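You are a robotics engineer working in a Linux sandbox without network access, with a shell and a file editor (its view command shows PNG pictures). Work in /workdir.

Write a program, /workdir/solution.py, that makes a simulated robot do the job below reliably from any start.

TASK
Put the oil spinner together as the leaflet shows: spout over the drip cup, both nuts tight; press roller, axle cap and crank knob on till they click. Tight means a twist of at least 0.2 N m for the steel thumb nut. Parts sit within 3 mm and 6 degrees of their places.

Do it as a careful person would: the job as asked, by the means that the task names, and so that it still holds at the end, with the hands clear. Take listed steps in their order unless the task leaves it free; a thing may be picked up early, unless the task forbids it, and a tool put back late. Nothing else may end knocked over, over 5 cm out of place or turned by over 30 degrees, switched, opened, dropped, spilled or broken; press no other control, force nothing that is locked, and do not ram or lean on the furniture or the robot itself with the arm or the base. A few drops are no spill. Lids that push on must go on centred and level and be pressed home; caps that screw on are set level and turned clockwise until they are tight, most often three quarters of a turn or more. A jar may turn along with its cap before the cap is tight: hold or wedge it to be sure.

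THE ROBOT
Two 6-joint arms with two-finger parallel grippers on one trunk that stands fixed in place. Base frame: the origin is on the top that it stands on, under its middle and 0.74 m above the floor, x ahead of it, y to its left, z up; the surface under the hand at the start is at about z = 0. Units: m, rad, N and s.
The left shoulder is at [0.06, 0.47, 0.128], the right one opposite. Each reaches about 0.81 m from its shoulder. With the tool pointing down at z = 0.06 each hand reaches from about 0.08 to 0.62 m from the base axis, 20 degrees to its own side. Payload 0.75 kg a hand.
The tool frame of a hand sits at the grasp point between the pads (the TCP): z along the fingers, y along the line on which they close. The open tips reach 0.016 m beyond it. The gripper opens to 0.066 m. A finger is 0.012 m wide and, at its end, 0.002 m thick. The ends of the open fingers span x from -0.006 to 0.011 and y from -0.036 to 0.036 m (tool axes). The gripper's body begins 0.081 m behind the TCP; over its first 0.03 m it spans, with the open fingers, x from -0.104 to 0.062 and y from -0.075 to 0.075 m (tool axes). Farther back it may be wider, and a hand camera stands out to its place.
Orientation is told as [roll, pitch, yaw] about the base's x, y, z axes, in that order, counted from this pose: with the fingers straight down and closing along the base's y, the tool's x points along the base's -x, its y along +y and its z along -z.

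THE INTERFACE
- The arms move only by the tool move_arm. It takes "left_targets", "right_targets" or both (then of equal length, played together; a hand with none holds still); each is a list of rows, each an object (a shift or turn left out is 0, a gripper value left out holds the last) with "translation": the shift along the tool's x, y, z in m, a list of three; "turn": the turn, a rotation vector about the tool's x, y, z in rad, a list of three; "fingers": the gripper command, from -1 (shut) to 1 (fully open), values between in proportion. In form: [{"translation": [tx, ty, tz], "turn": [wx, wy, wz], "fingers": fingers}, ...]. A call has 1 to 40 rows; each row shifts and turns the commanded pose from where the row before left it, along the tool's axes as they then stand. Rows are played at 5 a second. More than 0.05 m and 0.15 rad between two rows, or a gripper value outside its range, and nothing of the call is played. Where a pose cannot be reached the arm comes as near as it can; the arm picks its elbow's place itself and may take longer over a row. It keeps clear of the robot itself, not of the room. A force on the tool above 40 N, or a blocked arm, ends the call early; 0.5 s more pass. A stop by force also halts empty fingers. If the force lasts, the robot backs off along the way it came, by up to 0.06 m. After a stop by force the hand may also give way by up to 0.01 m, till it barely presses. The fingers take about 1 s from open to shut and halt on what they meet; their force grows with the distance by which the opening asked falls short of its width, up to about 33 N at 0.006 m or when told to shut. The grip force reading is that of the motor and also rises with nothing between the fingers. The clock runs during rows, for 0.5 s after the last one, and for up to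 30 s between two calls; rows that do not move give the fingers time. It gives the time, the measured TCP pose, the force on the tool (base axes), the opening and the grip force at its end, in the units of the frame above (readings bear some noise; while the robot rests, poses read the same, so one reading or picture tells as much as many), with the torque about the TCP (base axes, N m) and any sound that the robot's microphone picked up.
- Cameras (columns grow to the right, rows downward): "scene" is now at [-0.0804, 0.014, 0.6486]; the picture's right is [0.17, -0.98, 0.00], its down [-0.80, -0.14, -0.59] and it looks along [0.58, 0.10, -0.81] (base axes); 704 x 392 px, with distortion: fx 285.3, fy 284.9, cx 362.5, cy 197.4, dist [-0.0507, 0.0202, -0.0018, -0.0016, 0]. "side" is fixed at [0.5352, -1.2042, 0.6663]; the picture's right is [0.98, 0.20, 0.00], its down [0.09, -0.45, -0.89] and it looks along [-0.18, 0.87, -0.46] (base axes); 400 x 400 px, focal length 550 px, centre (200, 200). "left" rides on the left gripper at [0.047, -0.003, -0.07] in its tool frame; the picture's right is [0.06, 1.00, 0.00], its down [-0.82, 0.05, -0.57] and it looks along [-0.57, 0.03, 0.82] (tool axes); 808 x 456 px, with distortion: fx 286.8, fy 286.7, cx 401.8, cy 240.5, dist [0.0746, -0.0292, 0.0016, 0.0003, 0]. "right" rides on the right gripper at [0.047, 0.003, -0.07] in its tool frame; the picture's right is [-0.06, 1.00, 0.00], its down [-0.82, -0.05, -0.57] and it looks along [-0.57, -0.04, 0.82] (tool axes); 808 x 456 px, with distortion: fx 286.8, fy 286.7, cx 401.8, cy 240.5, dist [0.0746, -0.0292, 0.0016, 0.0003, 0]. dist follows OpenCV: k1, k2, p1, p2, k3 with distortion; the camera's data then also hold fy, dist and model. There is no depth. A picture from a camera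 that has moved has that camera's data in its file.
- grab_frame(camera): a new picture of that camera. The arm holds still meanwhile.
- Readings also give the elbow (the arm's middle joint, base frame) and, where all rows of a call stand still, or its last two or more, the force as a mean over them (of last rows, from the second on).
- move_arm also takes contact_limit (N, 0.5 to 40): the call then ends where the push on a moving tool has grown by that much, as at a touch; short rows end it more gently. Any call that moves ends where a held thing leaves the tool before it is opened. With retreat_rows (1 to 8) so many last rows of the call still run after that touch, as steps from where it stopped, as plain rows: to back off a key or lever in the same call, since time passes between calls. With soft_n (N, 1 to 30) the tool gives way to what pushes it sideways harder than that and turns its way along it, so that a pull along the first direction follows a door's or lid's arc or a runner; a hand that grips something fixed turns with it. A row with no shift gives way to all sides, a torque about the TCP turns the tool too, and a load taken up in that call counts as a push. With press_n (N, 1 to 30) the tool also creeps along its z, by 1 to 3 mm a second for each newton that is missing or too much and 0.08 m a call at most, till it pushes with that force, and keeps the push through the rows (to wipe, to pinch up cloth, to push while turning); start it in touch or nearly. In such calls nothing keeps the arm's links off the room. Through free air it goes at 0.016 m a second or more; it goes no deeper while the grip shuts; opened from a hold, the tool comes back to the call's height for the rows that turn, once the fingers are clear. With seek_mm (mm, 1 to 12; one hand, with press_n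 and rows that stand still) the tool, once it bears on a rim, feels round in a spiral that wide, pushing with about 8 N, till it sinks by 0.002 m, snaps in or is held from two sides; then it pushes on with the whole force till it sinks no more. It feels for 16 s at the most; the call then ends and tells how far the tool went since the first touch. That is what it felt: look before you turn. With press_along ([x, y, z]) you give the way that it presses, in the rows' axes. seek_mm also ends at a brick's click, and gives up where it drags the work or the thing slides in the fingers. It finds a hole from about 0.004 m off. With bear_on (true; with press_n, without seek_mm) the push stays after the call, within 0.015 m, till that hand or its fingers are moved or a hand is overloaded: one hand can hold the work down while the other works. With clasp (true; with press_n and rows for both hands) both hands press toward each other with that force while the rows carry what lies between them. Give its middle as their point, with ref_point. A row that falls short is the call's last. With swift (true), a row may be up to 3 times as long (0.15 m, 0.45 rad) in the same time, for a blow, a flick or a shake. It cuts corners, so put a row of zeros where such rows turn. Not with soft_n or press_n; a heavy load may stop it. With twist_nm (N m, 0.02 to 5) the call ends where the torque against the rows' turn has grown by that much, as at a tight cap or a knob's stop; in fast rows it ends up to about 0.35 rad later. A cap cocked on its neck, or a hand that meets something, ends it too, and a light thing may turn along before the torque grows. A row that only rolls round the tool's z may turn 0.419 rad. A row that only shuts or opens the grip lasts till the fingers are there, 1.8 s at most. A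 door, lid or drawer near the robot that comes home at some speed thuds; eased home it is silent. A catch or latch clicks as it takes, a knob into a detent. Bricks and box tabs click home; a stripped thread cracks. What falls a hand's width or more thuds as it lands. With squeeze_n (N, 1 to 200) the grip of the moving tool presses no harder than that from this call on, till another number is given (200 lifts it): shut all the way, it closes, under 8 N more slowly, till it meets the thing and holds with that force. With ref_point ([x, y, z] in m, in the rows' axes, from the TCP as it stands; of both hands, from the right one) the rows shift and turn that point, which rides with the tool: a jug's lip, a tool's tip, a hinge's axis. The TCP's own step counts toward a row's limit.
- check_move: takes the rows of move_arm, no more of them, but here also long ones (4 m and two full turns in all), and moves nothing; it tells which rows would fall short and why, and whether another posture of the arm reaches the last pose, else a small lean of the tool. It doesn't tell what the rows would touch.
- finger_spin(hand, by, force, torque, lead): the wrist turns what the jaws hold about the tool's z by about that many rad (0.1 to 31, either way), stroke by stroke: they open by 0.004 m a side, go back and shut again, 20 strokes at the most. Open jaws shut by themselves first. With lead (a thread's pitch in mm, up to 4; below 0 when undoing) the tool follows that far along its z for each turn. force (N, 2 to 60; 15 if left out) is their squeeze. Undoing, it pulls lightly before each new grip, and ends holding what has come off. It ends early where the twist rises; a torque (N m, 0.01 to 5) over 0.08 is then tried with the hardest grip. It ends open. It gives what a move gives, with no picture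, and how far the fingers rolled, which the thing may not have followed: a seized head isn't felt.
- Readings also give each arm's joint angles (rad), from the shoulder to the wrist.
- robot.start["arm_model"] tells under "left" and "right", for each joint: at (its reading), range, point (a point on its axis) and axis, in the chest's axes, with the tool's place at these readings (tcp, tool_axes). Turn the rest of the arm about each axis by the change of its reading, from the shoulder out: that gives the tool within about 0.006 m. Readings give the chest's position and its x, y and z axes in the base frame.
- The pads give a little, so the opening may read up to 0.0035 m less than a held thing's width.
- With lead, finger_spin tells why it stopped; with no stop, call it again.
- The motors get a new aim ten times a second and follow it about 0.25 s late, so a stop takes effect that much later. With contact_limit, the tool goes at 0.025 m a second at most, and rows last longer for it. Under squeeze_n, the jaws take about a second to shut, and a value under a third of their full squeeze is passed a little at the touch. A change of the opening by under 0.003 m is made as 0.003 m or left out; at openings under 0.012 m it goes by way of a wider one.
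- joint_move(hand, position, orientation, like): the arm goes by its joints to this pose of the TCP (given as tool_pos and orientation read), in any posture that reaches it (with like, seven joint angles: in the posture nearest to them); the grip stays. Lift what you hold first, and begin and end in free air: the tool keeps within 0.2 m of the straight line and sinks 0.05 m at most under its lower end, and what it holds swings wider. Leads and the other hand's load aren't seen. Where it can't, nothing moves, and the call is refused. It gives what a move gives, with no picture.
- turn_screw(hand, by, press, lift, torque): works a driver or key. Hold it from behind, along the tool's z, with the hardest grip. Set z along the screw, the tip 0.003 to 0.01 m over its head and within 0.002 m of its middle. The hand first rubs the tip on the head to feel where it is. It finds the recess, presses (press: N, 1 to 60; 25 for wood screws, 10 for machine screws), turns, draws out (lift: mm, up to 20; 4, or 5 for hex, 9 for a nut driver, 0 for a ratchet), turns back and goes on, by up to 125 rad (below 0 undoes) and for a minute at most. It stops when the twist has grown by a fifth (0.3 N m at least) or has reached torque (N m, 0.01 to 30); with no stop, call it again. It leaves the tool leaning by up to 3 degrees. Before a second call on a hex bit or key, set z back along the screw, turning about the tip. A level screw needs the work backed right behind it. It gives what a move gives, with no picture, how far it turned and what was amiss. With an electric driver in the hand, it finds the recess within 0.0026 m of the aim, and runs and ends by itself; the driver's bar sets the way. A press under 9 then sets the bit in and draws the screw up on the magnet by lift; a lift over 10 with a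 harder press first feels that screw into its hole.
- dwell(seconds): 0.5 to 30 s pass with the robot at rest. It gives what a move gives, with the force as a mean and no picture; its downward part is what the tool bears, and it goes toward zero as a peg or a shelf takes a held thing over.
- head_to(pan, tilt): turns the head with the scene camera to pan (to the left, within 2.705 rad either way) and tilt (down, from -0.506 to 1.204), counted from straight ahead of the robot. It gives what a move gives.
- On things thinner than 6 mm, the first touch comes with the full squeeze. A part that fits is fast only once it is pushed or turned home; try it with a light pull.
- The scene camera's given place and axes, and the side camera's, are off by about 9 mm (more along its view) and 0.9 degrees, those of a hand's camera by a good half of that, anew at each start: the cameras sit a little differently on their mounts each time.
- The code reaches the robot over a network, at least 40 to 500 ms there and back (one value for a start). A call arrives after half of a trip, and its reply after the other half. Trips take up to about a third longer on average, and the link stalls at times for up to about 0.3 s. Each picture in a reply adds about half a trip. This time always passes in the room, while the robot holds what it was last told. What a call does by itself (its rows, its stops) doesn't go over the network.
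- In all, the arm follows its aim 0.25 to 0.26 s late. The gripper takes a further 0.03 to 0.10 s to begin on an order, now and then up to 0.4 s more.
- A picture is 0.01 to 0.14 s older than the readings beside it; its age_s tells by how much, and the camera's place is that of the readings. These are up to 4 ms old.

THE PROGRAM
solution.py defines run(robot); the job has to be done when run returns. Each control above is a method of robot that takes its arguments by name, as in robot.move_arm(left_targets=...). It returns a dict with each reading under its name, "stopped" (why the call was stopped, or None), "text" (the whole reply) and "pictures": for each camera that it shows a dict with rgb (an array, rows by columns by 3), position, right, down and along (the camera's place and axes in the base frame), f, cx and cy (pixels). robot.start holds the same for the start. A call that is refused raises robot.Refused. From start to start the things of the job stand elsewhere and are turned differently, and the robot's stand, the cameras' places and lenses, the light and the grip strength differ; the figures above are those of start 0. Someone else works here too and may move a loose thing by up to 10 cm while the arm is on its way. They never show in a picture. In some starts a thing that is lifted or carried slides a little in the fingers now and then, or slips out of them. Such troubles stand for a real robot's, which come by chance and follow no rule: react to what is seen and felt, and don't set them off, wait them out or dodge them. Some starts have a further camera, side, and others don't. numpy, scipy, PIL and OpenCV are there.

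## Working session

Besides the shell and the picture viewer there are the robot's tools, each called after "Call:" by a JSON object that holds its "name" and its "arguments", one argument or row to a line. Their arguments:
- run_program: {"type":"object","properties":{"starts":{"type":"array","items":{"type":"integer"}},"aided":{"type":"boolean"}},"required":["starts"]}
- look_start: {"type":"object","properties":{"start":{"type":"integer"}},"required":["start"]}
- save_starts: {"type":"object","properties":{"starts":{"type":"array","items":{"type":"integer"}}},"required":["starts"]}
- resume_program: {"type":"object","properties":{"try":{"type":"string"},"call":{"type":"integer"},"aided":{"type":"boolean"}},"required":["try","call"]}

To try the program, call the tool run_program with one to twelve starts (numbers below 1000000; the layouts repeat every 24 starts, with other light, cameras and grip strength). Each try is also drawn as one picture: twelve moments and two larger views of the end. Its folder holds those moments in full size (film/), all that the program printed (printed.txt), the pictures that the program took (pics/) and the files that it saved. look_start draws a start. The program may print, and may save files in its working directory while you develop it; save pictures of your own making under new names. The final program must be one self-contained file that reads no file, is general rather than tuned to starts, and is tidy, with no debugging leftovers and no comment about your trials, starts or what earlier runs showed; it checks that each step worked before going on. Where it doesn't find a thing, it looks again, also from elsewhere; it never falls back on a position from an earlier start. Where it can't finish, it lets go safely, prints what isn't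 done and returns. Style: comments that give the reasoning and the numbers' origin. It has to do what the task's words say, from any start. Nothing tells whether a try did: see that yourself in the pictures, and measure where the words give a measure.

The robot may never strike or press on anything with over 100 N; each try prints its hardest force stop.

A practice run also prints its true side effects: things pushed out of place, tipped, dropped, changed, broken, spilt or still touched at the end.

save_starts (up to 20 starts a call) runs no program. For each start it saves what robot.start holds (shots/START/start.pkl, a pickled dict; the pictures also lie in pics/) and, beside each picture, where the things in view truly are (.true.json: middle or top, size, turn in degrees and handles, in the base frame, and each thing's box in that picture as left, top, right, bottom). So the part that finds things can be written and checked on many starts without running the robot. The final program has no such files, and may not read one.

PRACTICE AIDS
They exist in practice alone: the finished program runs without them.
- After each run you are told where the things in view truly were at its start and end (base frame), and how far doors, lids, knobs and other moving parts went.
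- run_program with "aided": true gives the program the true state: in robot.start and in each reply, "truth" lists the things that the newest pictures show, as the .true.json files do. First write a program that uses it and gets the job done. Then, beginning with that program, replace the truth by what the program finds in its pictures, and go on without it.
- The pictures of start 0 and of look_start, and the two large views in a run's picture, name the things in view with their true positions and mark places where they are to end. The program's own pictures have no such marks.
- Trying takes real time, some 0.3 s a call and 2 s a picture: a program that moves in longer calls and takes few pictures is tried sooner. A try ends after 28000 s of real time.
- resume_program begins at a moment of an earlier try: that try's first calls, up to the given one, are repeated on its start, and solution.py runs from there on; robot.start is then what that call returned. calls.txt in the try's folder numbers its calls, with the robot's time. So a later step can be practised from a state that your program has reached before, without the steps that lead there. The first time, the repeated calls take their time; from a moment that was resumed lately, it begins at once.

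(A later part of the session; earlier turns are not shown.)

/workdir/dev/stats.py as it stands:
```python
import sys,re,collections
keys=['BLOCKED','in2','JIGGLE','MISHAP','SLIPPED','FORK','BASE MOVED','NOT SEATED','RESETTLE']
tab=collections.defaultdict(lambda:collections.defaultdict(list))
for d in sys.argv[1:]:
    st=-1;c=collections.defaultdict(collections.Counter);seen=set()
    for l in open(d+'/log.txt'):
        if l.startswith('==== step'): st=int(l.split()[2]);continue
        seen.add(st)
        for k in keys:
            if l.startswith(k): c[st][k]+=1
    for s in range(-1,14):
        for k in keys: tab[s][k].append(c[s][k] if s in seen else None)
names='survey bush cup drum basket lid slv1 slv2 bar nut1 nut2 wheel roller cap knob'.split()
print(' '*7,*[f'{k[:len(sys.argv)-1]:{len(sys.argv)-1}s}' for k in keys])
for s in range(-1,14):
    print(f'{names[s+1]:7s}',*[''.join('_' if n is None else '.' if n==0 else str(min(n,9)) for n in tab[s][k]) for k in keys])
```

Call:
{"name": "run_program", "arguments": {
  "starts": [5,6,0,2,8,7,9,10],
  "aided": true
}}

```text
start 5: the program ran to its end; ended at 1770 s after 839 calls; force stops 0; side effects: none; picture: runs/040_start5/film.png
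truly, at the start (base frame, m): spinner base middle [0.242, 0.029, 0.084], turned -20.0 degrees; drip cup middle [0.235, -0.247, 0.014], turned -129.0 degrees; bearing bush middle [0.395, -0.278, 0.005], turned 21.0 degrees; spinner drum middle [0.565, 0.355, 0.04], turned -33.0 degrees; spinner basket middle [0.28, 0.26, 0.048], turned 85.0 degrees; spinner lid middle [0.228, 0.488, 0.011], turned 122.0 degrees; spacer sleeve middle [0.113, -0.265, 0.02], turned 64.0 degrees; spacer sleeve middle [0.173, -0.181, 0.02], turned 122.0 degrees; bridge bar middle [0.472, -0.237, 0.021], turned -83.0 degrees; hand wheel middle [0.37, -0.175, 0.013], turned -70.0 degrees; steel thumb nut middle [0.171, -0.376, 0.007], turned 127.0 degrees; steel thumb nut middle [0.343, -0.424, 0.007], turned -173.0 degrees; drive roller middle [0.491, 0.079, 0.009], turned -157.0 degrees; axle cap middle [0.115, -0.339, 0.007], turned -26.0 degrees; crank knob middle [0.424, 0.3, 0.009], turned -135.0 degrees; oil spinner leaflet middle [0.627, -0.009, 0.133], turned -91.0 degrees
truly, at the end (base frame, m): spinner base middle [0.241, 0.028, 0.084], turned -22.0 degrees; drip cup middle [0.216, -0.035, 0.028], turned -122.0 degrees; spinner drum middle [0.252, 0.054, 0.09], turned -22.0 degrees; spinner basket middle [0.256, 0.066, 0.124], turned 63.0 degrees; spinner lid middle [0.256, 0.065, 0.135], turned 76.0 degrees; spacer sleeve middle [0.36, 0.024, 0.128], turned -33.0 degrees; spacer sleeve middle [0.153, 0.108, 0.128], turned 130.0 degrees; bridge bar middle [0.256, 0.066, 0.168], turned -22.0 degrees; hand wheel middle [0.304, 0.046, 0.17], turned -22.0 degrees; steel thumb nut middle [0.152, 0.108, 0.165], turned -168.0 degrees; steel thumb nut middle [0.36, 0.024, 0.165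], turned 172.0 degrees; drive roller middle [0.256, 0.066, 0.168], turned -133.0 degrees; axle cap middle [0.115, -0.339, 0.007], turned -26.0 degrees; crank knob middle [0.424, 0.3, 0.009], turned -135.0 degrees; oil spinner leaflet middle [0.627, -0.009, 0.133], turned -91.0 degrees
Trouble: the lid has turned in the fingers.
Trouble: the hand does not get to the nut.
Trouble: stopped in row 6 (right hand): the held thing left the tool; the commanded pose is now the measured one.
Trouble: the axle cap is no longer where it was.
Trouble: the axle cap is no longer where it was.
Trouble: the axle cap is no longer where it was.
Trouble: the axle cap is no longer where it was.
Trouble: the axle cap is no longer where it was.
Trouble: the axle cap is no longer where it was.
Trouble: the axle cap is no longer where it was.
Traceback (most recent call last):
  File "solution.py", line 2578, in run
    assert b.persist(b.do,STEPS[k])
           ~~~~~~~~~^^^^^^^^^^^^^^^
AssertionError

start 6: the program ran to its end; ended at 953 s after 532 calls; force stops 0; side effects: none; picture: runs/040_start6/film.png
truly, at the start (base frame, m): spinner base middle [0.344, 0.024, 0.084], turned -88.0 degrees; drip cup middle [0.156, 0.033, 0.014], turned 6.0 degrees; bearing bush middle [0.217, -0.366, 0.005], turned -60.0 degrees; spinner drum middle [0.472, 0.307, 0.04], turned -165.0 degrees; spinner basket middle [0.242, 0.302, 0.048], turned -113.0 degrees; spinner lid middle [0.473, 0.544, 0.011], turned -82.0 degrees; spacer sleeve middle [0.486, 0.004, 0.02], turned 176.0 degrees; spacer sleeve middle [0.184, -0.053, 0.02], turned 17.0 degrees; bridge bar middle [0.513, -0.361, 0.021], turned -44.0 degrees; hand wheel middle [0.362, -0.185, 0.013], turned 31.0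 degrees; steel thumb nut middle [0.276, -0.166, 0.007], turned -72.0 degrees; steel thumb nut middle [0.276, -0.287, 0.007], turned -15.0 degrees; drive roller middle [0.291, -0.339, 0.009], turned 39.0 degrees; axle cap middle [0.302, -0.436, 0.007], turned -151.0 degrees; crank knob middle [0.632, 0.363, 0.009], turned 62.0 degrees; oil spinner leaflet middle [0.634, -0.01, 0.133], turned -90.0 degrees
truly, at the end (base frame, m): spinner base middle [0.344, 0.026, 0.084], turned -87.0 degrees; drip cup middle [0.276, 0.022, 0.028], turned 82.0 degrees; bearing bush middle [0.385, 0.027, 0.071], turned 169.0 degrees; spinner drum middle [0.372, 0.027, 0.09], turned -88.0 degrees; spinner basket middle [0.384, 0.027, 0.124], turned -124.0 degrees; spinner lid middle [0.385, 0.028, 0.135], turned -155.0 degrees; spacer sleeve middle [0.379, 0.14, 0.128], turned -150.0 degrees; spacer sleeve middle [0.39, -0.084, 0.128], turned -24.0 degrees; bridge bar middle [0.384, 0.027, 0.168], turned -87.0 degrees; hand wheel middle [0.386, -0.024, 0.17], turned -85.0 degrees; steel thumb nut middle [0.379, 0.14, 0.165], turned 109.0 degrees; steel thumb nut middle [0.391, -0.084, 0.165], turned 97.0 degrees; drive roller middle [0.384, 0.027, 0.168], turned 133.0 degrees; axle cap middle [0.387, -0.024, 0.187], turned -73.0 degrees; crank knob middle [0.389, -0.053, 0.187], turned -76.0 degrees

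start 0: the program ran to its end; ended at 636 s after 353 calls; force stops 0; side effects: none; picture: runs/040_start0/film.png
truly, at the start (base frame, m): spinner base middle [0.325, 0.033, 0.084], turned -88.0 degrees; drip cup middle [0.214, -0.328, 0.014], turned -37.0 degrees; bearing bush middle [0.085, -0.231, 0.005], turned 82.0 degrees; spinner drum middle [0.56, 0.294, 0.04], turned 95.0 degrees; spinner basket middle [0.282, 0.298, 0.048], turned -85.0 degrees; spinner lid middle [0.269, 0.484, 0.011], turned 159.0 degrees; spacer sleeve middle [0.13, -0.085, 0.02], turned -131.0 degrees; spacer sleeve middle [0.336, -0.258, 0.02], turned 61.0 degrees; bridge bar middle [0.279, -0.173, 0.021], turned -169.0 degrees; hand wheel middle [0.496, -0.377, 0.013], turned 146.0 degrees; steel thumb nut middle [0.109, -0.173, 0.007], turned -112.0 degrees; steel thumb nut middle [0.472, -0.028, 0.007], turned -40.0 degrees; drive roller middle [0.445, -0.221, 0.009], turned -32.0 degrees; axle cap middle [0.507, -0.239, 0.007], turned 174.0 degrees; crank knob middle [0.407, 0.225, 0.009], turned 86.0 degrees; oil spinner leaflet middle [0.634, -0.01, 0.133], turned -90.0 degrees
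truly, at the end (base frame, m): spinner base middle [0.325, 0.033, 0.084], turned -88.0 degrees; drip cup middle [0.258, 0.032, 0.028], turned -77.0 degrees; bearing bush middle [0.366, 0.034, 0.071], turned 46.0 degrees; spinner drum middle [0.354, 0.033, 0.09], turned -88.0 degrees; spinner basket middle [0.366, 0.034, 0.124], turned -114.0 degrees; spinner lid middle [0.366, 0.033, 0.135], turned -155.0 degrees; spacer sleeve middle [0.362, 0.146, 0.128], turned -72.0 degrees; spacer sleeve middle [0.369, -0.077, 0.128], turned 47.0 degrees; bridge bar middle [0.366, 0.033, 0.169], turned -88.0 degrees; hand wheel middle [0.496, -0.377, 0.013], turned 146.0 degrees; steel thumb nut middle [0.109, -0.173, 0.007], turned -112.0 degrees; steel thumb nut middle [0.47, -0.236, 0.007], turned 54.0 degrees; drive roller middle [0.445, -0.221, 0.009], turned -32.0 degrees; axle cap middle [0.507, -0.239, 0.007], turned 174.0 degrees; crank knob middle [0.407, 0.225, 0.009], turned 86.0 degrees; oil spinner leaflet middle [0.634, -0.01, 0.133], turned -90.0 degrees
Trouble: the bearing bush has turned in the fingers.
Trouble: stopped in row 6 (right hand): the held thing left the tool; the commanded pose is now the measured one.
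Trouble: no grip takes the thumb nut to its place.
Trouble: no grip takes the thumb nut to its place.
Trouble: no grip takes the thumb nut to its place.
Trouble: no grip takes the thumb nut to its place.
Trouble: no grip takes the thumb nut to its place.
Trouble: no grip takes the thumb nut to its place.
Traceback (most recent call last):
  File "solution.py", line 2578, in run
    assert b.persist(b.do,STEPS[k])
           ~~~~~~~~~^^^^^^^^^^^^^^^
AssertionError

start 2: the program ran to its end; ended at 924 s after 530 calls; force stops 0; side effects: none; picture: runs/040_start2/film.png
truly, at the start (base frame, m): spinner base middle [0.334, 0.05, 0.084], turned -90.0 degrees; drip cup middle [0.222, -0.143, 0.014], turned 13.0 degrees; bearing bush middle [0.167, -0.337, 0.005], turned -142.0 degrees; spinner drum middle [0.58, 0.324, 0.04], turned -78.0 degrees; spinner basket middle [0.227, 0.275, 0.048], turned -85.0 degrees; spinner lid middle [0.567, 0.536, 0.011], turned 166.0 degrees; spacer sleeve middle [0.268, -0.355, 0.02], turned 138.0 degrees; spacer sleeve middle [0.165, -0.283, 0.02], turned -143.0 degrees; bridge bar middle [0.435, -0.312, 0.021], turned 163.0 degrees; hand wheel middle [0.423, -0.185, 0.013], turned 56.0 degrees; steel thumb nut middle [0.153, 0.048, 0.007], turned 18.0 degrees; steel thumb nut middle [0.05, -0.224, 0.007], turned 106.0 degrees; drive roller middle [0.485, -0.083, 0.009], turned 132.0 degrees; axle cap middle [0.213, -0.342, 0.007], turned -75.0 degrees; crank knob middle [0.375, 0.242, 0.009], turned -68.0 degrees; oil spinner leaflet middle [0.634, -0.01, 0.133], turned -90.0 degrees
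truly, at the end (base frame, m): spinner base middle [0.334, 0.05, 0.084], turned -90.0 degrees; drip cup middle [0.266, 0.05, 0.028], turned -31.0 degrees; spinner drum middle [0.363, 0.05, 0.09], turned -90.0 degrees; spinner basket middle [0.375, 0.05, 0.124], turned -85.0 degrees; spinner lid middle [0.376, 0.05, 0.135], turned 121.0 degrees; spacer sleeve middle [0.376, -0.062, 0.128], turned 137.0 degrees; spacer sleeve middle [0.374, 0.163, 0.128], turned -82.0 degrees; bridge bar middle [0.374, 0.05, 0.168], turned -90.0 degrees; hand wheel middle [0.374, -0.002, 0.17], turned -88.0 degrees; steel thumb nut middle [0.374, 0.162, 0.165], turned -171.0 degrees; steel thumb nut middle [0.376, -0.062, 0.165], turned -157.0 degrees; drive roller middle [0.375, 0.05, 0.168], turned 146.0 degrees; axle cap middle [0.375, -0.002, 0.187], turned 179.0 degrees; crank knob middle [0.375, -0.031, 0.187], turned -106.0 degrees

start 8: the program ran to its end; ended at 1076 s after 560 calls; force stops 0; side effects: none; picture: runs/040_start8/film.png
truly, at the start (base frame, m): spinner base middle [0.335, 0.034, 0.084], turned -89.0 degrees; drip cup middle [0.47, -0.262, 0.014], turned -112.0 degrees; bearing bush middle [0.267, -0.33, 0.005], turned 74.0 degrees; spinner drum middle [0.523, 0.314, 0.04], turned -103.0 degrees; spinner basket middle [0.327, 0.255, 0.048], turned -83.0 degrees; spinner lid middle [0.283, 0.507, 0.011], turned 126.0 degrees; spacer sleeve middle [0.036, -0.115, 0.02], turned 116.0 degrees; spacer sleeve middle [0.349, -0.302, 0.02], turned 102.0 degrees; bridge bar middle [0.567, -0.373, 0.021], turned -102.0 degrees; hand wheel middle [0.257, -0.183, 0.013], turned 105.0 degrees; steel thumb nut middle [0.469, -0.158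, 0.007], turned -79.0 degrees; steel thumb nut middle [0.454, -0.384, 0.007], turned -178.0 degrees; drive roller middle [0.477, -0.047, 0.009], turned 129.0 degrees; axle cap middle [0.199, -0.309, 0.007], turned -171.0 degrees; crank knob middle [0.462, 0.528, 0.009], turned -70.0 degrees; oil spinner leaflet middle [0.634, -0.01, 0.133], turned -90.0 degrees
truly, at the end (base frame, m): spinner base middle [0.334, 0.034, 0.084], turned -90.0 degrees; drip cup middle [0.268, 0.033, 0.028], turned -125.0 degrees; bearing bush middle [0.376, 0.034, 0.071], turned 75.0 degrees; spinner drum middle [0.363, 0.033, 0.09], turned -90.0 degrees; spinner basket middle [0.375, 0.034, 0.124], turned -98.0 degrees; spinner lid middle [0.376, 0.034, 0.135], turned 67.0 degrees; spacer sleeve middle [0.376, 0.145, 0.128], turned 162.0 degrees; spacer sleeve middle [0.375, -0.079, 0.128], turned 102.0 degrees; bridge bar middle [0.376, 0.034, 0.168], turned -90.0 degrees; hand wheel middle [0.376, -0.018, 0.17], turned -92.0 degrees; steel thumb nut middle [0.375, 0.146, 0.165], turned 129.0 degrees; steel thumb nut middle [0.375, -0.078, 0.165], turned -10.0 degrees; drive roller middle [0.375, 0.034, 0.168], turned 114.0 degrees; axle cap middle [0.376, -0.017, 0.187], turned -96.0 degrees; crank knob middle [0.375, -0.047, 0.187], turned 89.0 degrees

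start 7: the program ran to its end; ended at 1347 s after 657 calls; force stops 0; side effects: none; picture: runs/040_start7/film.png
truly, at the start (base frame, m): spinner base middle [0.295, 0.029, 0.084], turned 90.0 degrees; drip cup middle [0.04, -0.122, 0.014], turned 105.0 degrees; bearing bush middle [0.156, -0.045, 0.005], turned 54.0 degrees; spinner drum middle [0.469, 0.354, 0.04], turned -142.0 degrees; spinner basket middle [0.188, 0.314, 0.048], turned -172.0 degrees; spinner lid middle [0.296, 0.485, 0.011], turned -76.0 degrees; spacer sleeve middle [0.524, -0.289, 0.02], turned -128.0 degrees; spacer sleeve middle [0.193, -0.299, 0.02], turned 70.0 degrees; bridge bar middle [0.524, -0.351, 0.021], turned -2.0 degrees; hand wheel middle [0.382, -0.196, 0.013], turned -169.0 degrees; steel thumb nut middle [0.032, -0.198, 0.007], turned -108.0 degrees; steel thumb nut middle [0.495, -0.415, 0.007], turned 17.0 degrees; drive roller middle [0.301, -0.348, 0.009], turned -60.0 degrees; axle cap middle [0.454, -0.009, 0.007], turned 6.0 degrees; crank knob middle [0.427, 0.512, 0.009], turned 131.0 degrees; oil spinner leaflet middle [0.634, -0.01, 0.133], turned -90.0 degrees
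truly, at the end (base frame, m): spinner base middle [0.295, 0.029, 0.084], turned 89.0 degrees; drip cup middle [0.362, 0.027, 0.028], turned 13.0 degrees; bearing bush middle [0.255, 0.03, 0.071], turned 83.0 degrees; spinner drum middle [0.268, 0.029, 0.09], turned 89.0 degrees; spinner basket middle [0.255, 0.029, 0.124], turned 168.0 degrees; spinner lid middle [0.255, 0.03, 0.135], turned -166.0 degrees; spacer sleeve middle [0.256, 0.142, 0.128], turned -34.0 degrees; spacer sleeve middle [0.253, -0.082, 0.128], turned 100.0 degrees; bridge bar middle [0.254, 0.029, 0.168], turned 89.0 degrees; hand wheel middle [0.255, 0.082, 0.17], turned 92.0 degrees; steel thumb nut middle [0.253, -0.082, 0.165], turned -14.0 degrees; steel thumb nut middle [0.256, 0.142, 0.165], turned 3.0 degrees; drive roller middle [0.255, 0.029, 0.168], turned -1.0 degrees; axle cap middle [0.255, 0.081, 0.187], turned 20.0 degrees; crank knob middle [0.254, 0.111, 0.187], turned 116.0 degrees
Trouble: stopped in row 6 (left hand): the held thing left the tool; the commanded pose is now the measured one.
Trouble: the basket is no longer where it was.

start 9: the program ran to its end; ended at 1550 s after 875 calls; force stops 0; side effects: none; picture: runs/040_start9/film.png
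truly, at the start (base frame, m): spinner base middle [0.403, 0.069, 0.084], turned -82.0 degrees; drip cup middle [0.111, -0.074, 0.014], turned -22.0 degrees; bearing bush middle [0.246, -0.04, 0.005], turned 30.0 degrees; spinner drum middle [0.572, 0.307, 0.04], turned 89.0 degrees; spinner basket middle [0.177, 0.208, 0.048], turned -46.0 degrees; spinner lid middle [0.309, 0.477, 0.011], turned -80.0 degrees; spacer sleeve middle [0.424, -0.157, 0.02], turned -120.0 degrees; spacer sleeve middle [0.239, -0.113, 0.02], turned 152.0 degrees; bridge bar middle [0.204, -0.333, 0.021], turned 177.0 degrees; hand wheel middle [0.409, -0.232, 0.013], turned 79.0 degrees; steel thumb nut middle [0.307, -0.273, 0.007], turned -70.0 degrees; steel thumb nut middle [0.519, -0.277, 0.007], turned 82.0 degrees; drive roller middle [0.372, -0.348, 0.009], turned 93.0 degrees; axle cap middle [0.169, -0.2, 0.007], turned 10.0 degrees; crank knob middle [0.48, 0.436, 0.009], turned -170.0 degrees; oil spinner leaflet middle [0.634, -0.01, 0.133], turned -90.0 degrees
truly, at the end (base frame, m): spinner base middle [0.402, 0.067, 0.084], turned -83.0 degrees; drip cup middle [0.335, 0.059, 0.028], turned 45.0 degrees; bearing bush middle [0.444, 0.072, 0.071], turned 51.0 degrees; spinner drum middle [0.431, 0.069, 0.09], turned -83.0 degrees; spinner basket middle [0.443, 0.072, 0.124], turned -40.0 degrees; spinner lid middle [0.444, 0.071, 0.135], turned -117.0 degrees; spacer sleeve middle [0.43, 0.183, 0.128], turned 157.0 degrees; spacer sleeve middle [0.456, -0.04, 0.128], turned 129.0 degrees; bridge bar middle [0.443, 0.072, 0.168], turned -83.0 degrees; hand wheel middle [0.448, 0.02, 0.17], turned -83.0 degrees; steel thumb nut middle [0.457, -0.039, 0.165], turned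 87.0 degrees; steel thumb nut middle [0.43, 0.183, 0.165], turned -34.0 degrees; drive roller middle [0.443, 0.072, 0.168], turned 130.0 degrees; axle cap middle [0.449, 0.021, 0.187], turned 31.0 degrees; crank knob middle [0.452, -0.009, 0.187], turned -100.0 degrees

start 10: the program ran to its end; ended at 1789 s after 1100 calls; force stops 0; side effects: none; picture: runs/040_start10/film.png
truly, at the start (base frame, m): spinner base middle [0.382, -0.017, 0.084], turned 2.0 degrees; drip cup middle [0.093, -0.211, 0.014], turned 156.0 degrees; bearing bush middle [0.606, -0.294, 0.005], turned 151.0 degrees; spinner drum middle [0.482, 0.322, 0.04], turned -172.0 degrees; spinner basket middle [0.281, 0.261, 0.048], turned 141.0 degrees; spinner lid middle [0.272, 0.487, 0.011], turned 49.0 degrees; spacer sleeve middle [0.502, -0.34, 0.02], turned 131.0 degrees; spacer sleeve middle [0.154, -0.146, 0.02], turned -170.0 degrees; bridge bar middle [0.533, -0.4, 0.021], turned -175.0 degrees; hand wheel middle [0.395, -0.242, 0.013], turned -9.0 degrees; steel thumb nut middle [0.314, -0.34, 0.007], turned -125.0 degrees; steel thumb nut middle [0.248, -0.472, 0.007], turned -95.0 degrees; drive roller middle [0.205, -0.194, 0.009], turned 7.0 degrees; axle cap middle [0.215, -0.129, 0.007], turned -28.0 degrees; crank knob middle [0.607, 0.421, 0.009], turned -127.0 degrees; oil spinner leaflet middle [0.634, -0.01, 0.133], turned -90.0 degrees
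truly, at the end (base frame, m): spinner base middle [0.382, -0.014, 0.084], turned 3.0 degrees; drip cup middle [0.386, -0.082, 0.028], turned 173.0 degrees; bearing bush middle [0.38, 0.026, 0.071], turned -132.0 degrees; spinner drum middle [0.382, 0.014, 0.09], turned 3.0 degrees; spinner basket middle [0.381, 0.027, 0.124], turned 129.0 degrees; spinner lid middle [0.381, 0.027, 0.135], turned 71.0 degrees; spacer sleeve middle [0.491, 0.033, 0.128], turned 42.0 degrees; spacer sleeve middle [0.269, 0.021, 0.128], turned 168.0 degrees; bridge bar middle [0.38, 0.027, 0.168], turned 3.0 degrees; hand wheel middle [0.431, 0.03, 0.17], turned 7.0 degrees; steel thumb nut middle [0.268, 0.021, 0.165], turned 56.0 degrees; steel thumb nut middle [0.492, 0.033, 0.165], turned 74.0 degrees; drive roller middle [0.381, 0.027, 0.168], turned 68.0 degrees; axle cap middle [0.432, 0.029, 0.187], turned -28.0 degrees; crank knob middle [0.46, 0.033, 0.187], turned -177.0 degrees
Trouble: the bearing bush has turned in the fingers.
Trouble: stopped in row 10 (right hand): the held thing left the tool; the commanded pose is now the measured one.
Trouble: the hand does not get to the nut.
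Trouble: the hand does not get to the nut.
Trouble: the hand does not get to the nut.
```

```bash
cd /workdir; python dev/stats.py runs/040_start{5,6,0,2,8,7,9,10}; cat dev/st.sh; dev/st.sh 040_start5 12 220 | head -150
```

```text
        BLOCKED  in2      JIGGLE   MISHAP   SLIPPED  FORK     BASE MOV NOT SEAT RESETTLE
survey  ........ ........ ........ ........ ........ ........ ........ ........ ........
bush    1.1....5 ..1....1 ........ ..1....1 ..2....3 ........ ........ ........ ........
cup     ........ ........ ........ ........ .....1.. ........ ........ ........ ........
drum    ........ ........ ........ ........ 11111111 ........ ........ ........ ........
basket  ........ ........ ........ .....2.. ........ ........ ........ ........ ..1.....
lid     ........ ........ .22...12 1....... 1....... ........ ........ ........ ........
slv1    .....1.. ........ ........ ........ ........ ........ ........ ........ ........
slv2    ........ ........ .....3.. ........ ........ ........ ........ ........ .......1
bar     .....2.. .....3.. .1134... ........ ........ ........ ........ ........ ........
nut1    ........ ........ ........ ..7....1 ........ ........ 11.1.111 ........ ........
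nut2    .._..... .._..... .._..... 1._....3 .._..... .._..... 11_.1113 .._..... .._.....
wheel   .._....1 1._1.1.. .._1.... 1._..... .._..... .._..... 1._..... .._..... .._..2..
roller  .._.13.. .._1.2.. .._..... .._..... .._..... .._..... .._..... .._..... .._..1..
cap     .._.2..1 .1_..... .._..... 7._..... .._..... .._..... .._..... .._..... .._.....
knob    _._..... _._..... _._..... _._..... _._..... _._..... _._..... _._..... _._.....
#!/bin/bash
# st.sh run step : the log of one step, shortened
awk -v s="$2" '/==== step/{p=($3==s)} p' runs/$1/log.txt | grep -v "^ *\[v0" | sed 's/ B \[[^]]*\] [-0-9.]* / /; s/  */ /g; s/\[ /[/g' | cut -c1-${3:-150}
==== step 12 call 694 time 1342.40 cpu 125.14
chain axle cap 4.63 [('left', np.int64(7))]
move axle cap left True 22.00
measure axle cap 0.18 [-1.74 -8.46 -0. ]
MISHAP the axle cap is no longer where it was 
spot 0.64 0.64
base 0.80 335 [-0.02 0.06 0.06 -0.11] 0.12
dumped hunt 718
 TRUE axle cap [115. -339. 7.] tilt 0 [0.0, 0.013]
 rest 0.39 [541.91 198.16 7.04] 1.57 0.00 [0.32 0.42 0.21 0.25 0.42]
 rest 0.50 [541.8 197.76 6.5 ] 0.00 0.08 [0.4 0.39 0.21 0.25 0.49]
 rest 0.45 [539.88 109.13 10.99] 3.79 0.00 [0.21 0.51 0.41 0.44 0.3 ]
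 rest 0.46 [540.35 105.84 6.51] 0.00 0.08 [0.25 0.12 0.38 0.51 0.19]
 rest 0.33 [539.35 108.74 12.57] 91.85 0.00 [0.31 0.31 0.38 0.24 0.3 ]
 rest 0.36 [541.5 105.65 8.79] 90.00 0.08 [0.26 0.26 0.31 0.26 0.17]
 rest 0.33 [539.69 198.18 10.62] 92.00 0.00 [0.42 0.27 0.29 0.18 0.27]
 rest 0.41 [540.61 196.77 8.39] 90.00 0.08 [0.39 0.24 0.31 0.29 0.3 ]
 rest 0.34 [540.47 197.07 11.54] 92.63 0.00 [0.39 0.18 0.38 0.22 0.24]
 rest 0.47 [541.09 196.3 8.68] 90.00 0.08 [0.41 0.28 0.46 0.22 0.27]
 rest 0.35 [541.98 199.81 7.09] 87.28 0.00 [0.39 0.36 0.27 0.28 0.28]
 rest 0.48 [541.36 200.13 8.53] 90.00 0.08 [0.32 0.58 0.3 0.2 0.28]
 rest 0.40 [541.11 196.4 7.85] 76.60 0.00 [0.32 0.28 0.6 0.22 0.24]
 rest 0.38 [541.29 196.93 8.46] 90.00 0.08 [0.32 0.28 0.26 0.16 0.3 ]
 rest 0.35 [540.88 198.14 10.2 ] 97.19 0.00 [0.24 0.42 0.27 0.13 0.35]
 rest 0.45 [542.45 198.66 8.53] 90.00 0.08 [0.26 0.35 0.19 0.17 0.5 ]
 rest 0.46 [537.89 197.75 12.23] 79.19 0.00 [0.63 0.42 0.32 0.14 0.07]
 rest 0.49 [540.85 197.04 9.06] 90.00 0.08 [0.49 0.39 0.34 0.21 0.27]
 rest 0.37 [541.25 196.46 10.63] 96.05 0.00 [0.38 0.28 0.31 0.07 0.42]
 rest 0.43 [542.79 197.24 8.79] 90.00 0.08 [0.27 0.32 0.17 0.12 0.46]
 rest 0.37 [541.47 125.11 7.19] 3.37 0.00 [0.39 0.29 0.36 0.37 0.21]
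 rest 0.44 [541.82 125.64 6.52] 0.00 0.08 [0.4 0.36 0.33 0.31 0.21]
 rest 0.34 [540.41 196.99 11.71] 92.74 0.00 [0.39 0.18 0.35 0.2 0.27]
 rest 0.47 [541.06 196.16 8.68] 90.00 0.08 [0.38 0.32 0.47 0.25 0.27]
 rest 0.34 [539.06 108.13 12.09] 88.44 0.00 [0.44 0.25 0.25 0.32 0.24]
 rest 0.46 [540.28 107.94 8.65] 90.00 0.08 [0.47 0.2 0.31 0.37 0.29]
 rest 0.46 [541.35 197.29 7.92] 87.53 0.00 [0.47 0.53 0.36 0.31 0.39]
 rest 0.51 [541. 197.61 8.72] 90.00 0.08 [0.46 0.49 0.33 0.25 0.27]
 rest 0.42 [540.69 126.22 6.19] 83.22 0.00 [0.42 0.28 0.55 0.25 0.25]
 rest 0.49 [540.58 128.07 8.67] 90.00 0.08 [0.44 0.34 0.45 0.27 0.3 ]
 rest 0.37 [541.47 197.25 10.32] 97.86 0.00 [0.28 0.28 0.41 0.21 0.41]
 rest 0.46 [542.52 197.94 8.76] 90.00 0.08 [0.32 0.28 0.18 0.12 0.53]
 rest 0.42 [540.97 196.4 7.5 ] 76.87 0.00 [0.32 0.39 0.57 0.27 0.31]
 rest 0.38 [541.87 199.08 8.4 ] 90.00 0.08 [0.23 0.21 0.3 0.28 0.32]
 rest 0.32 [537.7 197.38 12.67] 36.47 0.00 [0.3 0.39 0.27 0.18 0.21]
 rest 0.39 [541.5 197.04 10.55] 96.19 0.00 [0.31 0.28 0.42 0.21 0.44]
 rest 0.44 [542.74 197.4 8.78] 90.00 0.08 [0.32 0.25 0.14 0.13 0.52]
 rest 0.31 [541. 197.29 8.7 ] 88.36 0.00 [0.21 0.35 0.25 0.26 0.31]
 rest 0.41 [541.15 197.29 8.37] 90.00 0.08 [0.24 0.35 0.28 0.29 0.35]
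fallen axle cap 0.51 [0.54 0.2 0.01] 90.00 False
measure axle cap 0.23 [3.07 -1.86 0. ]
MISHAP the axle cap is no longer where it was 
spot 0.63 0.63
base 0.81 339 [-0.02 0.05 0.06 -0.01] 0.10
dumped hunt 741
 TRUE axle cap [115. -339. 7.] tilt 0 [0.0, 0.013]
 rest 0.42 [542.54 198.22 9.08] 96.16 0.00 [0.3 0.39 0.13 0.2 0.57]
 rest 0.47 [542.93 198.04 8.77] 90.00 0.08 [0.3 0.39 0.14 0.12 0.49]
 rest 0.47 [541.98 197.96 8.73] 4.75 0.00 [0.61 0.46 0.27 0.21 0.35]
 rest 0.56 [542.11 198.12 6.53] 0.00 0.08 [0.58 0.42 0.21 0.21 0.45]
 rest 0.35 [540.4 196.85 11.8 ] 95.32 0.00 [0.33 0.33 0.33 0.15 0.39]
 rest 0.37 [541.56 198.2 8.67] 90.00 0.08 [0.36 0.21 0.22 0.14 0.28]
 rest 0.47 [539.13 196.17 12.76] 107.13 0.00 [0.33 0.35 0.34 0.16 0.73]
 rest 0.41 [540.12 196.14 8.8 ] 90.00 0.08 [0.23 0.18 0.31 0.13 0.46]
 rest 0.34 [667.69 200.65 11.06] 72.69 0.00 [0.11 0.32 0.13 0.36 0.36]
 rest 0.38 [669.83 203.86 8.54] 90.00 0.08 [0.11 0.35 0.1 0.12 0.43]
 rest 0.45 [539.2 108.31 10.01] 91.11 0.00 [0.43 0.41 0.51 0.24 0.39]
 rest 0.52 [539.67 107.11 8.38] 90.00 0.08 [0.46 0.26 0.47 0.39 0.22]
 rest 0.33 [539.66 196.72 10.73] 85.64 0.00 [0.26 0.28 0.36 0.22 0.34]
 rest 0.42 [541.06 196.88 8.75] 90.00 0.08 [0.38 0.29 0.33 0.17 0.31]
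 rest 0.32 [541.44 126.09 6.99] 1.43 0.00 [0.26 0.37 0.34 0.14 0.21]
 rest 0.43 [541.86 125.9 6.48] 0.00 0.08 [0.28 0.37 0.41 0.16 0.18]
 rest 0.51 [542.82 200.58 7.22] 92.49 0.00 [0.59 0.56 0.26 0.24 0.39]
 rest 0.55 [541.96 200.35 8.51] 90.00 0.08 [0.56 0.58 0.21 0.28 0.28]
 rest 0.36 [540.44 196.17 9.32] 79.00 0.00 [0.22 0.28 0.45 0.18 0.35]
 rest 0.39 [541.48 197.7 8.44] 90.00 0.08 [0.28 0.25 0.19 0.35 0.3 ]
 rest 0.31 [540.85 194.17 8.58] 87.44 0.00 [0.29 0.31 0.33 0.29 0.2 ]
 rest 0.38 [540.72 194.44 8.38] 90.00 0.08 [0.29 0.27 0.33 0.28 0.27]
 rest 0.39 [538.99 125.85 8.07] 92.94 0.00 [0.41 0.19 0.39 0.37 0.2 ]
 rest 0.45 [539.07 126.39 8.75] 90.00 0.08 [0.36 0.13 0.43 0.32 0.23]
 rest 0.48 [537.92 197.5 12.4 ] 78.73 0.00 [0.64 0.42 0.39 0.16 0.25]
 rest 0.49 [541.78 197.97 8.99] 90.00 0.08 [0.39 0.46 0.31 0.17 0.38]
 rest 0.38 [541.19 196.92 11.31] 96.52 0.00 [0.3 0.32 0.4 0.17 0.44]
 rest 0.42 [542.41 196.6 8.82] 90.00 0.08 [0.33 0.28 0.23 0.22 0.41]
 rest 0.37 [541.78 195.83 10.34] 96.39 0.00 [0.27 0.28 0.44 0.25 0.37]
 rest 0.39 [542.39 196.37 8.81] 90.00 0.08 [0.33 0.25 0.24 0.23 0.34]
 rest 0.42 [541.69 132.61 7.06] 88.11 0.00 [0.33 0.52 0.42 0.22 0.24]
 rest 0.45 [540.41 132.89 8.54] 90.00 0.08 [0.18 0.44 0.46 0.21 0.21]
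 rest 0.33 [540.33 196.24 8.67] 77.54 0.00 [0.15 0.25 0.49 0.18 0.27]
 rest 0.41 [541.57 197.67 8.45] 90.00 0.08 [0.34 0.28 0.22 0.35 0.3 ]
 rest 0.41 [542.33 198.18 7.43] 99.18 0.00 [0.33 0.51 0.28 0.29 0.39]
 rest 0.47 [542.95 198. 8.59] 90.00 0.08 [0.38 0.31 0.2 0.15 0.49]
 rest 0.40 [542.11 198.13 8.55] 90.64 0.00 [0.41 0.5 0.26 0.18 0.31]
 rest 0.48 [542.1 198.12 8.7 ] 90.00 0.08 [0.41 0.5 0.26 0.2 0.31]
 rest 0.36 [542.71 198.65 7.37] 89.13 0.00 [0.27 0.35 0.2 0.21 0.44]
 rest 0.48 [542.18 198.36 8.61] 90.00 0.08 [0.33 0.49 0.23 0.17 0.38]
fallen axle cap 0.56 [0.54 0.2 0.01] 0.00 False
measure axle cap 0.25 [-0.44 -5.48 -0. ]
MISHAP the axle cap is no longer where it was 
spot 0.62 0.62
base 0.83 339 [-0. 0.2 0.05 0.09] 0.21
dumped hunt 764
 TRUE axle cap [115. -339. 7.] tilt 0 [0.0, 0.013]
 rest 0.35 [540.82 197.13 8.63] 91.76 0.00 [0.35 0.2 0.16 0.22 0.49]
 rest 0.46 [541.04 197.28 8.78] 90.00 0.08 [0.35 0.29 0.12 0.24 0.49]
 rest 0.56 [542.34 197.28 6.61] 80.60 0.00 [0.28 0.62 0.15 0.51 0.55]
 rest 0.36 [541.84 197.78 8.44] 90.00 0.08 [0.18 0.2 0.2 0.29 0.35]
 rest 0.38 [539.69 196.54 12.4 ] 88.68 0.00 [0.35 0.45 0.2 0.32 0.32]
 rest 0.50 [541.13 195.61 8.63] 90.00 0.08 [0.39 0.38 0.2 0.49 0.35]
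 rest 0.37 [541.31 195.88 8.59] 8.83 0.00 [0.33 0.41 0.2 0.3 0.38]
 rest 0.50 [541.52 197.77 6.53] 0.00 0.08 [0.37 0.15 0.25 0.44 0.45]
 rest 0.47 [542.1 197.76 7.6 ] 97.75 0.00 [0.39 0.41 0.19 0.38 0.62]
 rest 0.48 [541.92 197. 8.56] 90.00 0.08 [0.32 0.37 0.17 0.22 0.51]
 rest 0.43 [538.99 197.73 12.68] 86.05 0.00 [0.39 0.35 0.29 0.56 0.25]
 rest 0.48 [539.53 196.35 9.03] 90.00 0.08 [0.35 0.26 0.38 0.47 0.1 ]
 rest 0.39 [540.52 196.74 7.22] 84.16 0.00 [0.51 0.27 0.22 0.2 0.41]
 rest 0.41 [539.94 196.43 8.42] 90.00 0.08 [0.3 0.2 0.13 0.33 0.34]
 rest 0.54 [537.67 107.31 13.18] 86.79 0.00 [0.37 0.32 0.55 0.65 0.44]
 rest 0.60 [538.1 106.25 9.03] 90.00 0.08 [0.43 0.29 0.48 0.65 0.28]
 rest 0.43 [536.66 128.08 13.25] 78.94 0.00 [0.51 0.38 0.36 0.32 0.39]
 rest 0.54 [538.35 127.63 9.03] 90.00 0.08 [0.32 0.34 0.43 0.6 0.3 ]
 rest 0.40 [543.34 198.66 8.55] 88.28 0.00 [0.4 0.19 0.14 0.28 0.53]
 rest 0.46 [542.8 198.15 8.82] 90.00 0.08 [0.41 0.29 0.15 0.23 0.46]
 rest 0.35 [541.52 107.97 13.7 ] 89.85 0.00 [0.28 0.39 0.29 0.35 0.28]
 rest 0.42 [542.01 105.74 8.77] 90.00 0.08 [0.35 0.33 0.32 0.33 0.14]
 rest 0.50 [538.99 194.86 12.26] 86.37 0.00 [0.46 0.21 0.48 0.55 0.38]
 rest 0.51 [539.46 195.97 9.02] 90.00 0.08 [0.39 0.27 0.37 0.53 0.17]
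 rest 0.39 [541.19 195.83 10.04] 8.57 0.00 [0.26 0.42 0.33 0.3 0.41]
 rest 0.49 [541.49 197.74 6.53] 0.00 0.08 [0.37 0.15 0.26 0.39 0.49]
 rest 0.41 [539.37 196.23 10.24] 94.25 0.00 [0.25 0.45 0.13 0.43 0.34]
 rest 0.52 [540.23 195.71 8.38] 90.00 0.08 [0.32 0.45 0.25 0.54 0.34]
 rest 0.46 [538. 135.47 12.42] 85.54 0.00 [0.35 0.34 0.4 0.55 0.43]
 rest 0.51 [538.41 134.53 9.03] 90.00 0.08 [0.29 0.34 0.44 0.51 0.26]
 rest 0.40 [539.29 196.28 10.36] 94.28 0.00 [0.25 0.45 0.16 0.41 0.34]
 rest 0.48 [540.03 195.75 8.37] 90.00 0.08 [0.18 0.42 0.15 0.44 0.34]
 rest 0.51 [537.68 109.62 13.61] 86.86 0.00 [0.44 0.25 0.49 0.61 0.33]
 rest 0.53 [538.26 112.11 9.01] 90.00 0.08 [0.26 0.39 0.4 0.55 0.24]
 rest 0.44 [542.01 197.87 8.7 ] 99.64 0.00 [0.42 0.42 0.2 0.3 0.48]
 rest 0.40 [542.79 197.71 8.79] 90.00 0.08 [0.32 0.18 0.22 0.22 0.41]
 rest 0.47 [539.22 196.86 11.76] 86.04 0.00 [0.34 0.4 0.35 0.64 0.36]
 rest 0.46 [540.59 195.86 8.71] 90.00 0.08 [0.28 0.41 0.21 0.41 0.34]
 rest 0.44 [541.88 195. 7.73] 90.37 0.00 [0.42 0.42 0.29 0.41 0.47]
 rest 0.43 [541.84 195.88 8.55] 90.00 0.08 [0.34 0.31 0.21 0.14 0.41]
fallen axle cap 0.60 [0.54 0.11 0.01] 90.00 False
measure axle cap 0.14 [4.1 7.09 0. ]
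MISHAP the axle cap is no longer where it was 
spot 0.64 0.64
base 0.80 334 [-0.02 0.11 0.09 0.06] 0.17
dumped hunt 787
 TRUE axle cap [115. -339. 7.] tilt 0 [0.0, 0.013]
 rest 0.45 [537.75 24.14 10.05] 91.79 0.00 [0.48 0.36 0.46 0.33 0.41]
```

```bash
cd /workdir; dev/st.sh 040_start0 8 220 | head -120
```

```text
==== step 8 call 284 time 468.00 cpu 69.83
chain thumb nut 15.63 [('right', np.int64(9)), ('left', np.int64(4))]
move thumb nut right False 37.00
 T [66.09 103.78 7. ] tilt 0 yaw 48.00 [0.0, 0.014] 
measure thumb nut 0.76 [-0.8 -0.42 0. ]
 T [66.09 103.78 7. ] tilt 0 yaw 48.00 [0.0, 0.014] 
measure thumb nut 0.73 [0.05 0.12 -0.26]
gripped thumb nut 23.90 33.00
 T [65.13 104.82 7. ] tilt 1 yaw 42.00 [0.0, 0.014] inhand err [-0.17 1.07 0.26]
grip thumb nut 0.88 144 [-0.02 0.03 0.09 -0.41 -0.08 0.55] free 0.94 [-0.3 -0.09 0.23 -0.29 -0.02 0.67]
 >> 292 move_arm stopped in row 6 (right hand): the held thing left the tool
MISHAP stopped in row 6 (right hand): the held thing left the tool; the commanded pose is now the measured one 
spot 0.66 0.66
base 0.68 496 [-0.01 0.17 0.06 -0.31] 0.19
dumped hunt 313
 TRUE steel thumb nut [109. -173. 7.] tilt 0 [0.0, 0.014]
 TRUE steel thumb nut [470. -236. 7.] tilt 180 [0.0, 0.014]
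 rest 0.54 [544.61 -85.2 9. ] 104.70 0.00 [0.42 0.61 0.59 0.29 0. ]
 rest 0.41 [543.25 -85.45 12.11] 90.00 0.08 [0.37 0.31 0.31 0.27 0. ]
 rest 0.56 [544.1 -80.03 10.54] 105.27 0.00 [0.33 0.69 0.66 0.25 0. ]
 rest 0.43 [543.16 -78.79 12.1 ] 90.00 0.08 [0.33 0.27 0.33 0.39 0. ]
 rest 0.57 [543.33 -93.68 13.31] 105.61 0.00 [0.53 0.61 0.56 0.29 0. ]
 rest 0.41 [543.6 -93.48 12.11] 90.00 0.08 [0.37 0.26 0.3 0.33 0. ]
 rest 0.37 [544.43 21.57 16.16] 94.44 0.00 [0.31 0.39 0.35 0.39 0. ]
 rest 0.39 [545.71 21.36 12.21] 90.00 0.08 [0.31 0.33 0.28 0.3 0. ]
 rest 0.57 [544.2 -81.02 10.21] 105.13 0.00 [0.39 0.67 0.64 0.22 0. ]
 rest 0.42 [543.03 -79.8 12.12] 90.00 0.08 [0.22 0.24 0.3 0.48 0. ]
 rest 0.61 [543.68 -25.71 12.44] 105.10 0.00 [0.52 0.67 0.65 0.26 0. ]
 rest 0.45 [543.3 -24.48 12.11] 90.00 0.08 [0.23 0.31 0.37 0.45 0. ]
 rest 0.37 [545.8 21.08 13.66] 94.76 0.00 [0.34 0.38 0.28 0.4 0. ]
 rest 0.43 [545.82 21.17 12.19] 90.00 0.08 [0.33 0.28 0.36 0.36 0. ]
 rest 0.56 [544.52 -86.32 9.59] 104.31 0.00 [0.5 0.6 0.6 0.31 0. ]
 rest 0.40 [543.09 -85.17 12.1 ] 90.00 0.08 [0.33 0.26 0.26 0.36 0. ]
 rest 0.35 [544.2 25.37 14.05] 88.82 0.00 [0.48 0.24 0.31 0.22 0. ]
 rest 0.38 [544.92 24.61 12.29] 90.00 0.08 [0.41 0.23 0.27 0.2 0. ]
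 rest 0.53 [542.78 -97.87 15.03] 105.89 0.00 [0.38 0.67 0.54 0.35 0. ]
 rest 0.47 [543.55 -95.91 12.22] 90.00 0.08 [0.47 0.27 0.37 0.32 0. ]
 rest 0.58 [544.77 -75.85 8.94] 105.11 0.00 [0.35 0.67 0.73 0.3 0. ]
 rest 0.45 [542.43 -73.18 12.22] 90.00 0.08 [0.24 0.34 0.38 0.39 0. ]
 rest 0.57 [543.96 -80.14 11.14] 105.23 0.00 [0.33 0.74 0.65 0.32 0. ]
 rest 0.43 [542.99 -79.53 12.2 ] 90.00 0.08 [0.34 0.31 0.32 0.39 0. ]
 rest 0.35 [542.46 -130.15 13.83] 84.42 0.00 [0.27 0.39 0.4 0.24 0.26]
 rest 0.44 [543.26 -131.14 11.95] 90.00 0.08 [0.42 0.37 0.3 0.23 0.19]
 rest 0.42 [543.01 -132.64 14.68] 106.85 0.00 [0.32 0.58 0.31 0.29 0.35]
 rest 0.46 [543.77 -133.14 12.21] 90.00 0.08 [0.47 0.34 0.33 0.27 0.21]
 rest 0.23 [600.13 -91.15 11.17] 88.17 0.00 [0.3 0.1 0. 0.28 0. ]
 rest 0.31 [599.88 -91.09 12. ] 90.00 0.08 [0.33 0.08 0. 0.27 0. ]
 rest 0.34 [592.84 -90.76 12.79] 88.91 0.00 [0.35 0.14 0.13 0.53 0. ]
 rest 0.39 [592.98 -90.85 12.08] 90.00 0.08 [0.39 0.08 0.13 0.43 0. ]
 rest 0.35 [544.81 21.86 13.9 ] 93.52 0.00 [0.31 0.29 0.39 0.34 0. ]
 rest 0.48 [543.8 22.74 12.28] 90.00 0.08 [0.3 0.33 0.56 0.25 0. ]
 rest 0.21 [599.9 -91.55 10.96] 89.28 0.00 [0.32 0.1 0. 0.2 0. ]
 rest 0.28 [599.52 -91.12 12.14] 90.00 0.08 [0.32 0.11 0. 0.18 0. ]
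 rest 0.27 [546.43 22.95 14.86] 89.30 0.00 [0.3 0.23 0.15 0.29 0. ]
 rest 0.38 [545.94 23.87 11.98] 90.00 0.08 [0.32 0.29 0.26 0.27 0. ]
 rest 0.33 [540.06 -41.43 8.78] 90.11 0.00 [0.3 0.3 0.35 0.33 0. ]
 rest 0.40 [540.59 -41.14 12.21] 90.00 0.08 [0.3 0.27 0.39 0.25 0. ]
fallen thumb nut 0.61 [0.54 -0.03 0.01] 105.10 True
MISHAP no grip takes the thumb nut to its place 
spot 0.65 0.65
base 0.59 491 [-0.01 -0.11 0.13 -0.39] 0.19
MISHAP no grip takes the thumb nut to its place 
spot 0.64 0.64
base 0.64 493 [-0.03 -0.02 0.12 -0.38] 0.17
MISHAP no grip takes the thumb nut to its place 
spot 0.65 0.65
base 0.73 495 [0. -0.14 0.07 -0. ] 0.16
MISHAP no grip takes the thumb nut to its place 
spot 0.65 0.65
base 0.70 490 [-0. -0.06 0.04 -0.28] 0.07
MISHAP no grip takes the thumb nut to its place 
spot 0.65 0.65
base 0.61 492 [-0.02 -0.17 0.05 -0.38] 0.20
MISHAP no grip takes the thumb nut to its place 
Traceback (most recent call last):
 File "solution.py", line 2578, in run
 assert b.persist(b.do,STEPS[k])
 ~~~~~~~~~^^^^^^^^^^^^^^^
AssertionError
```

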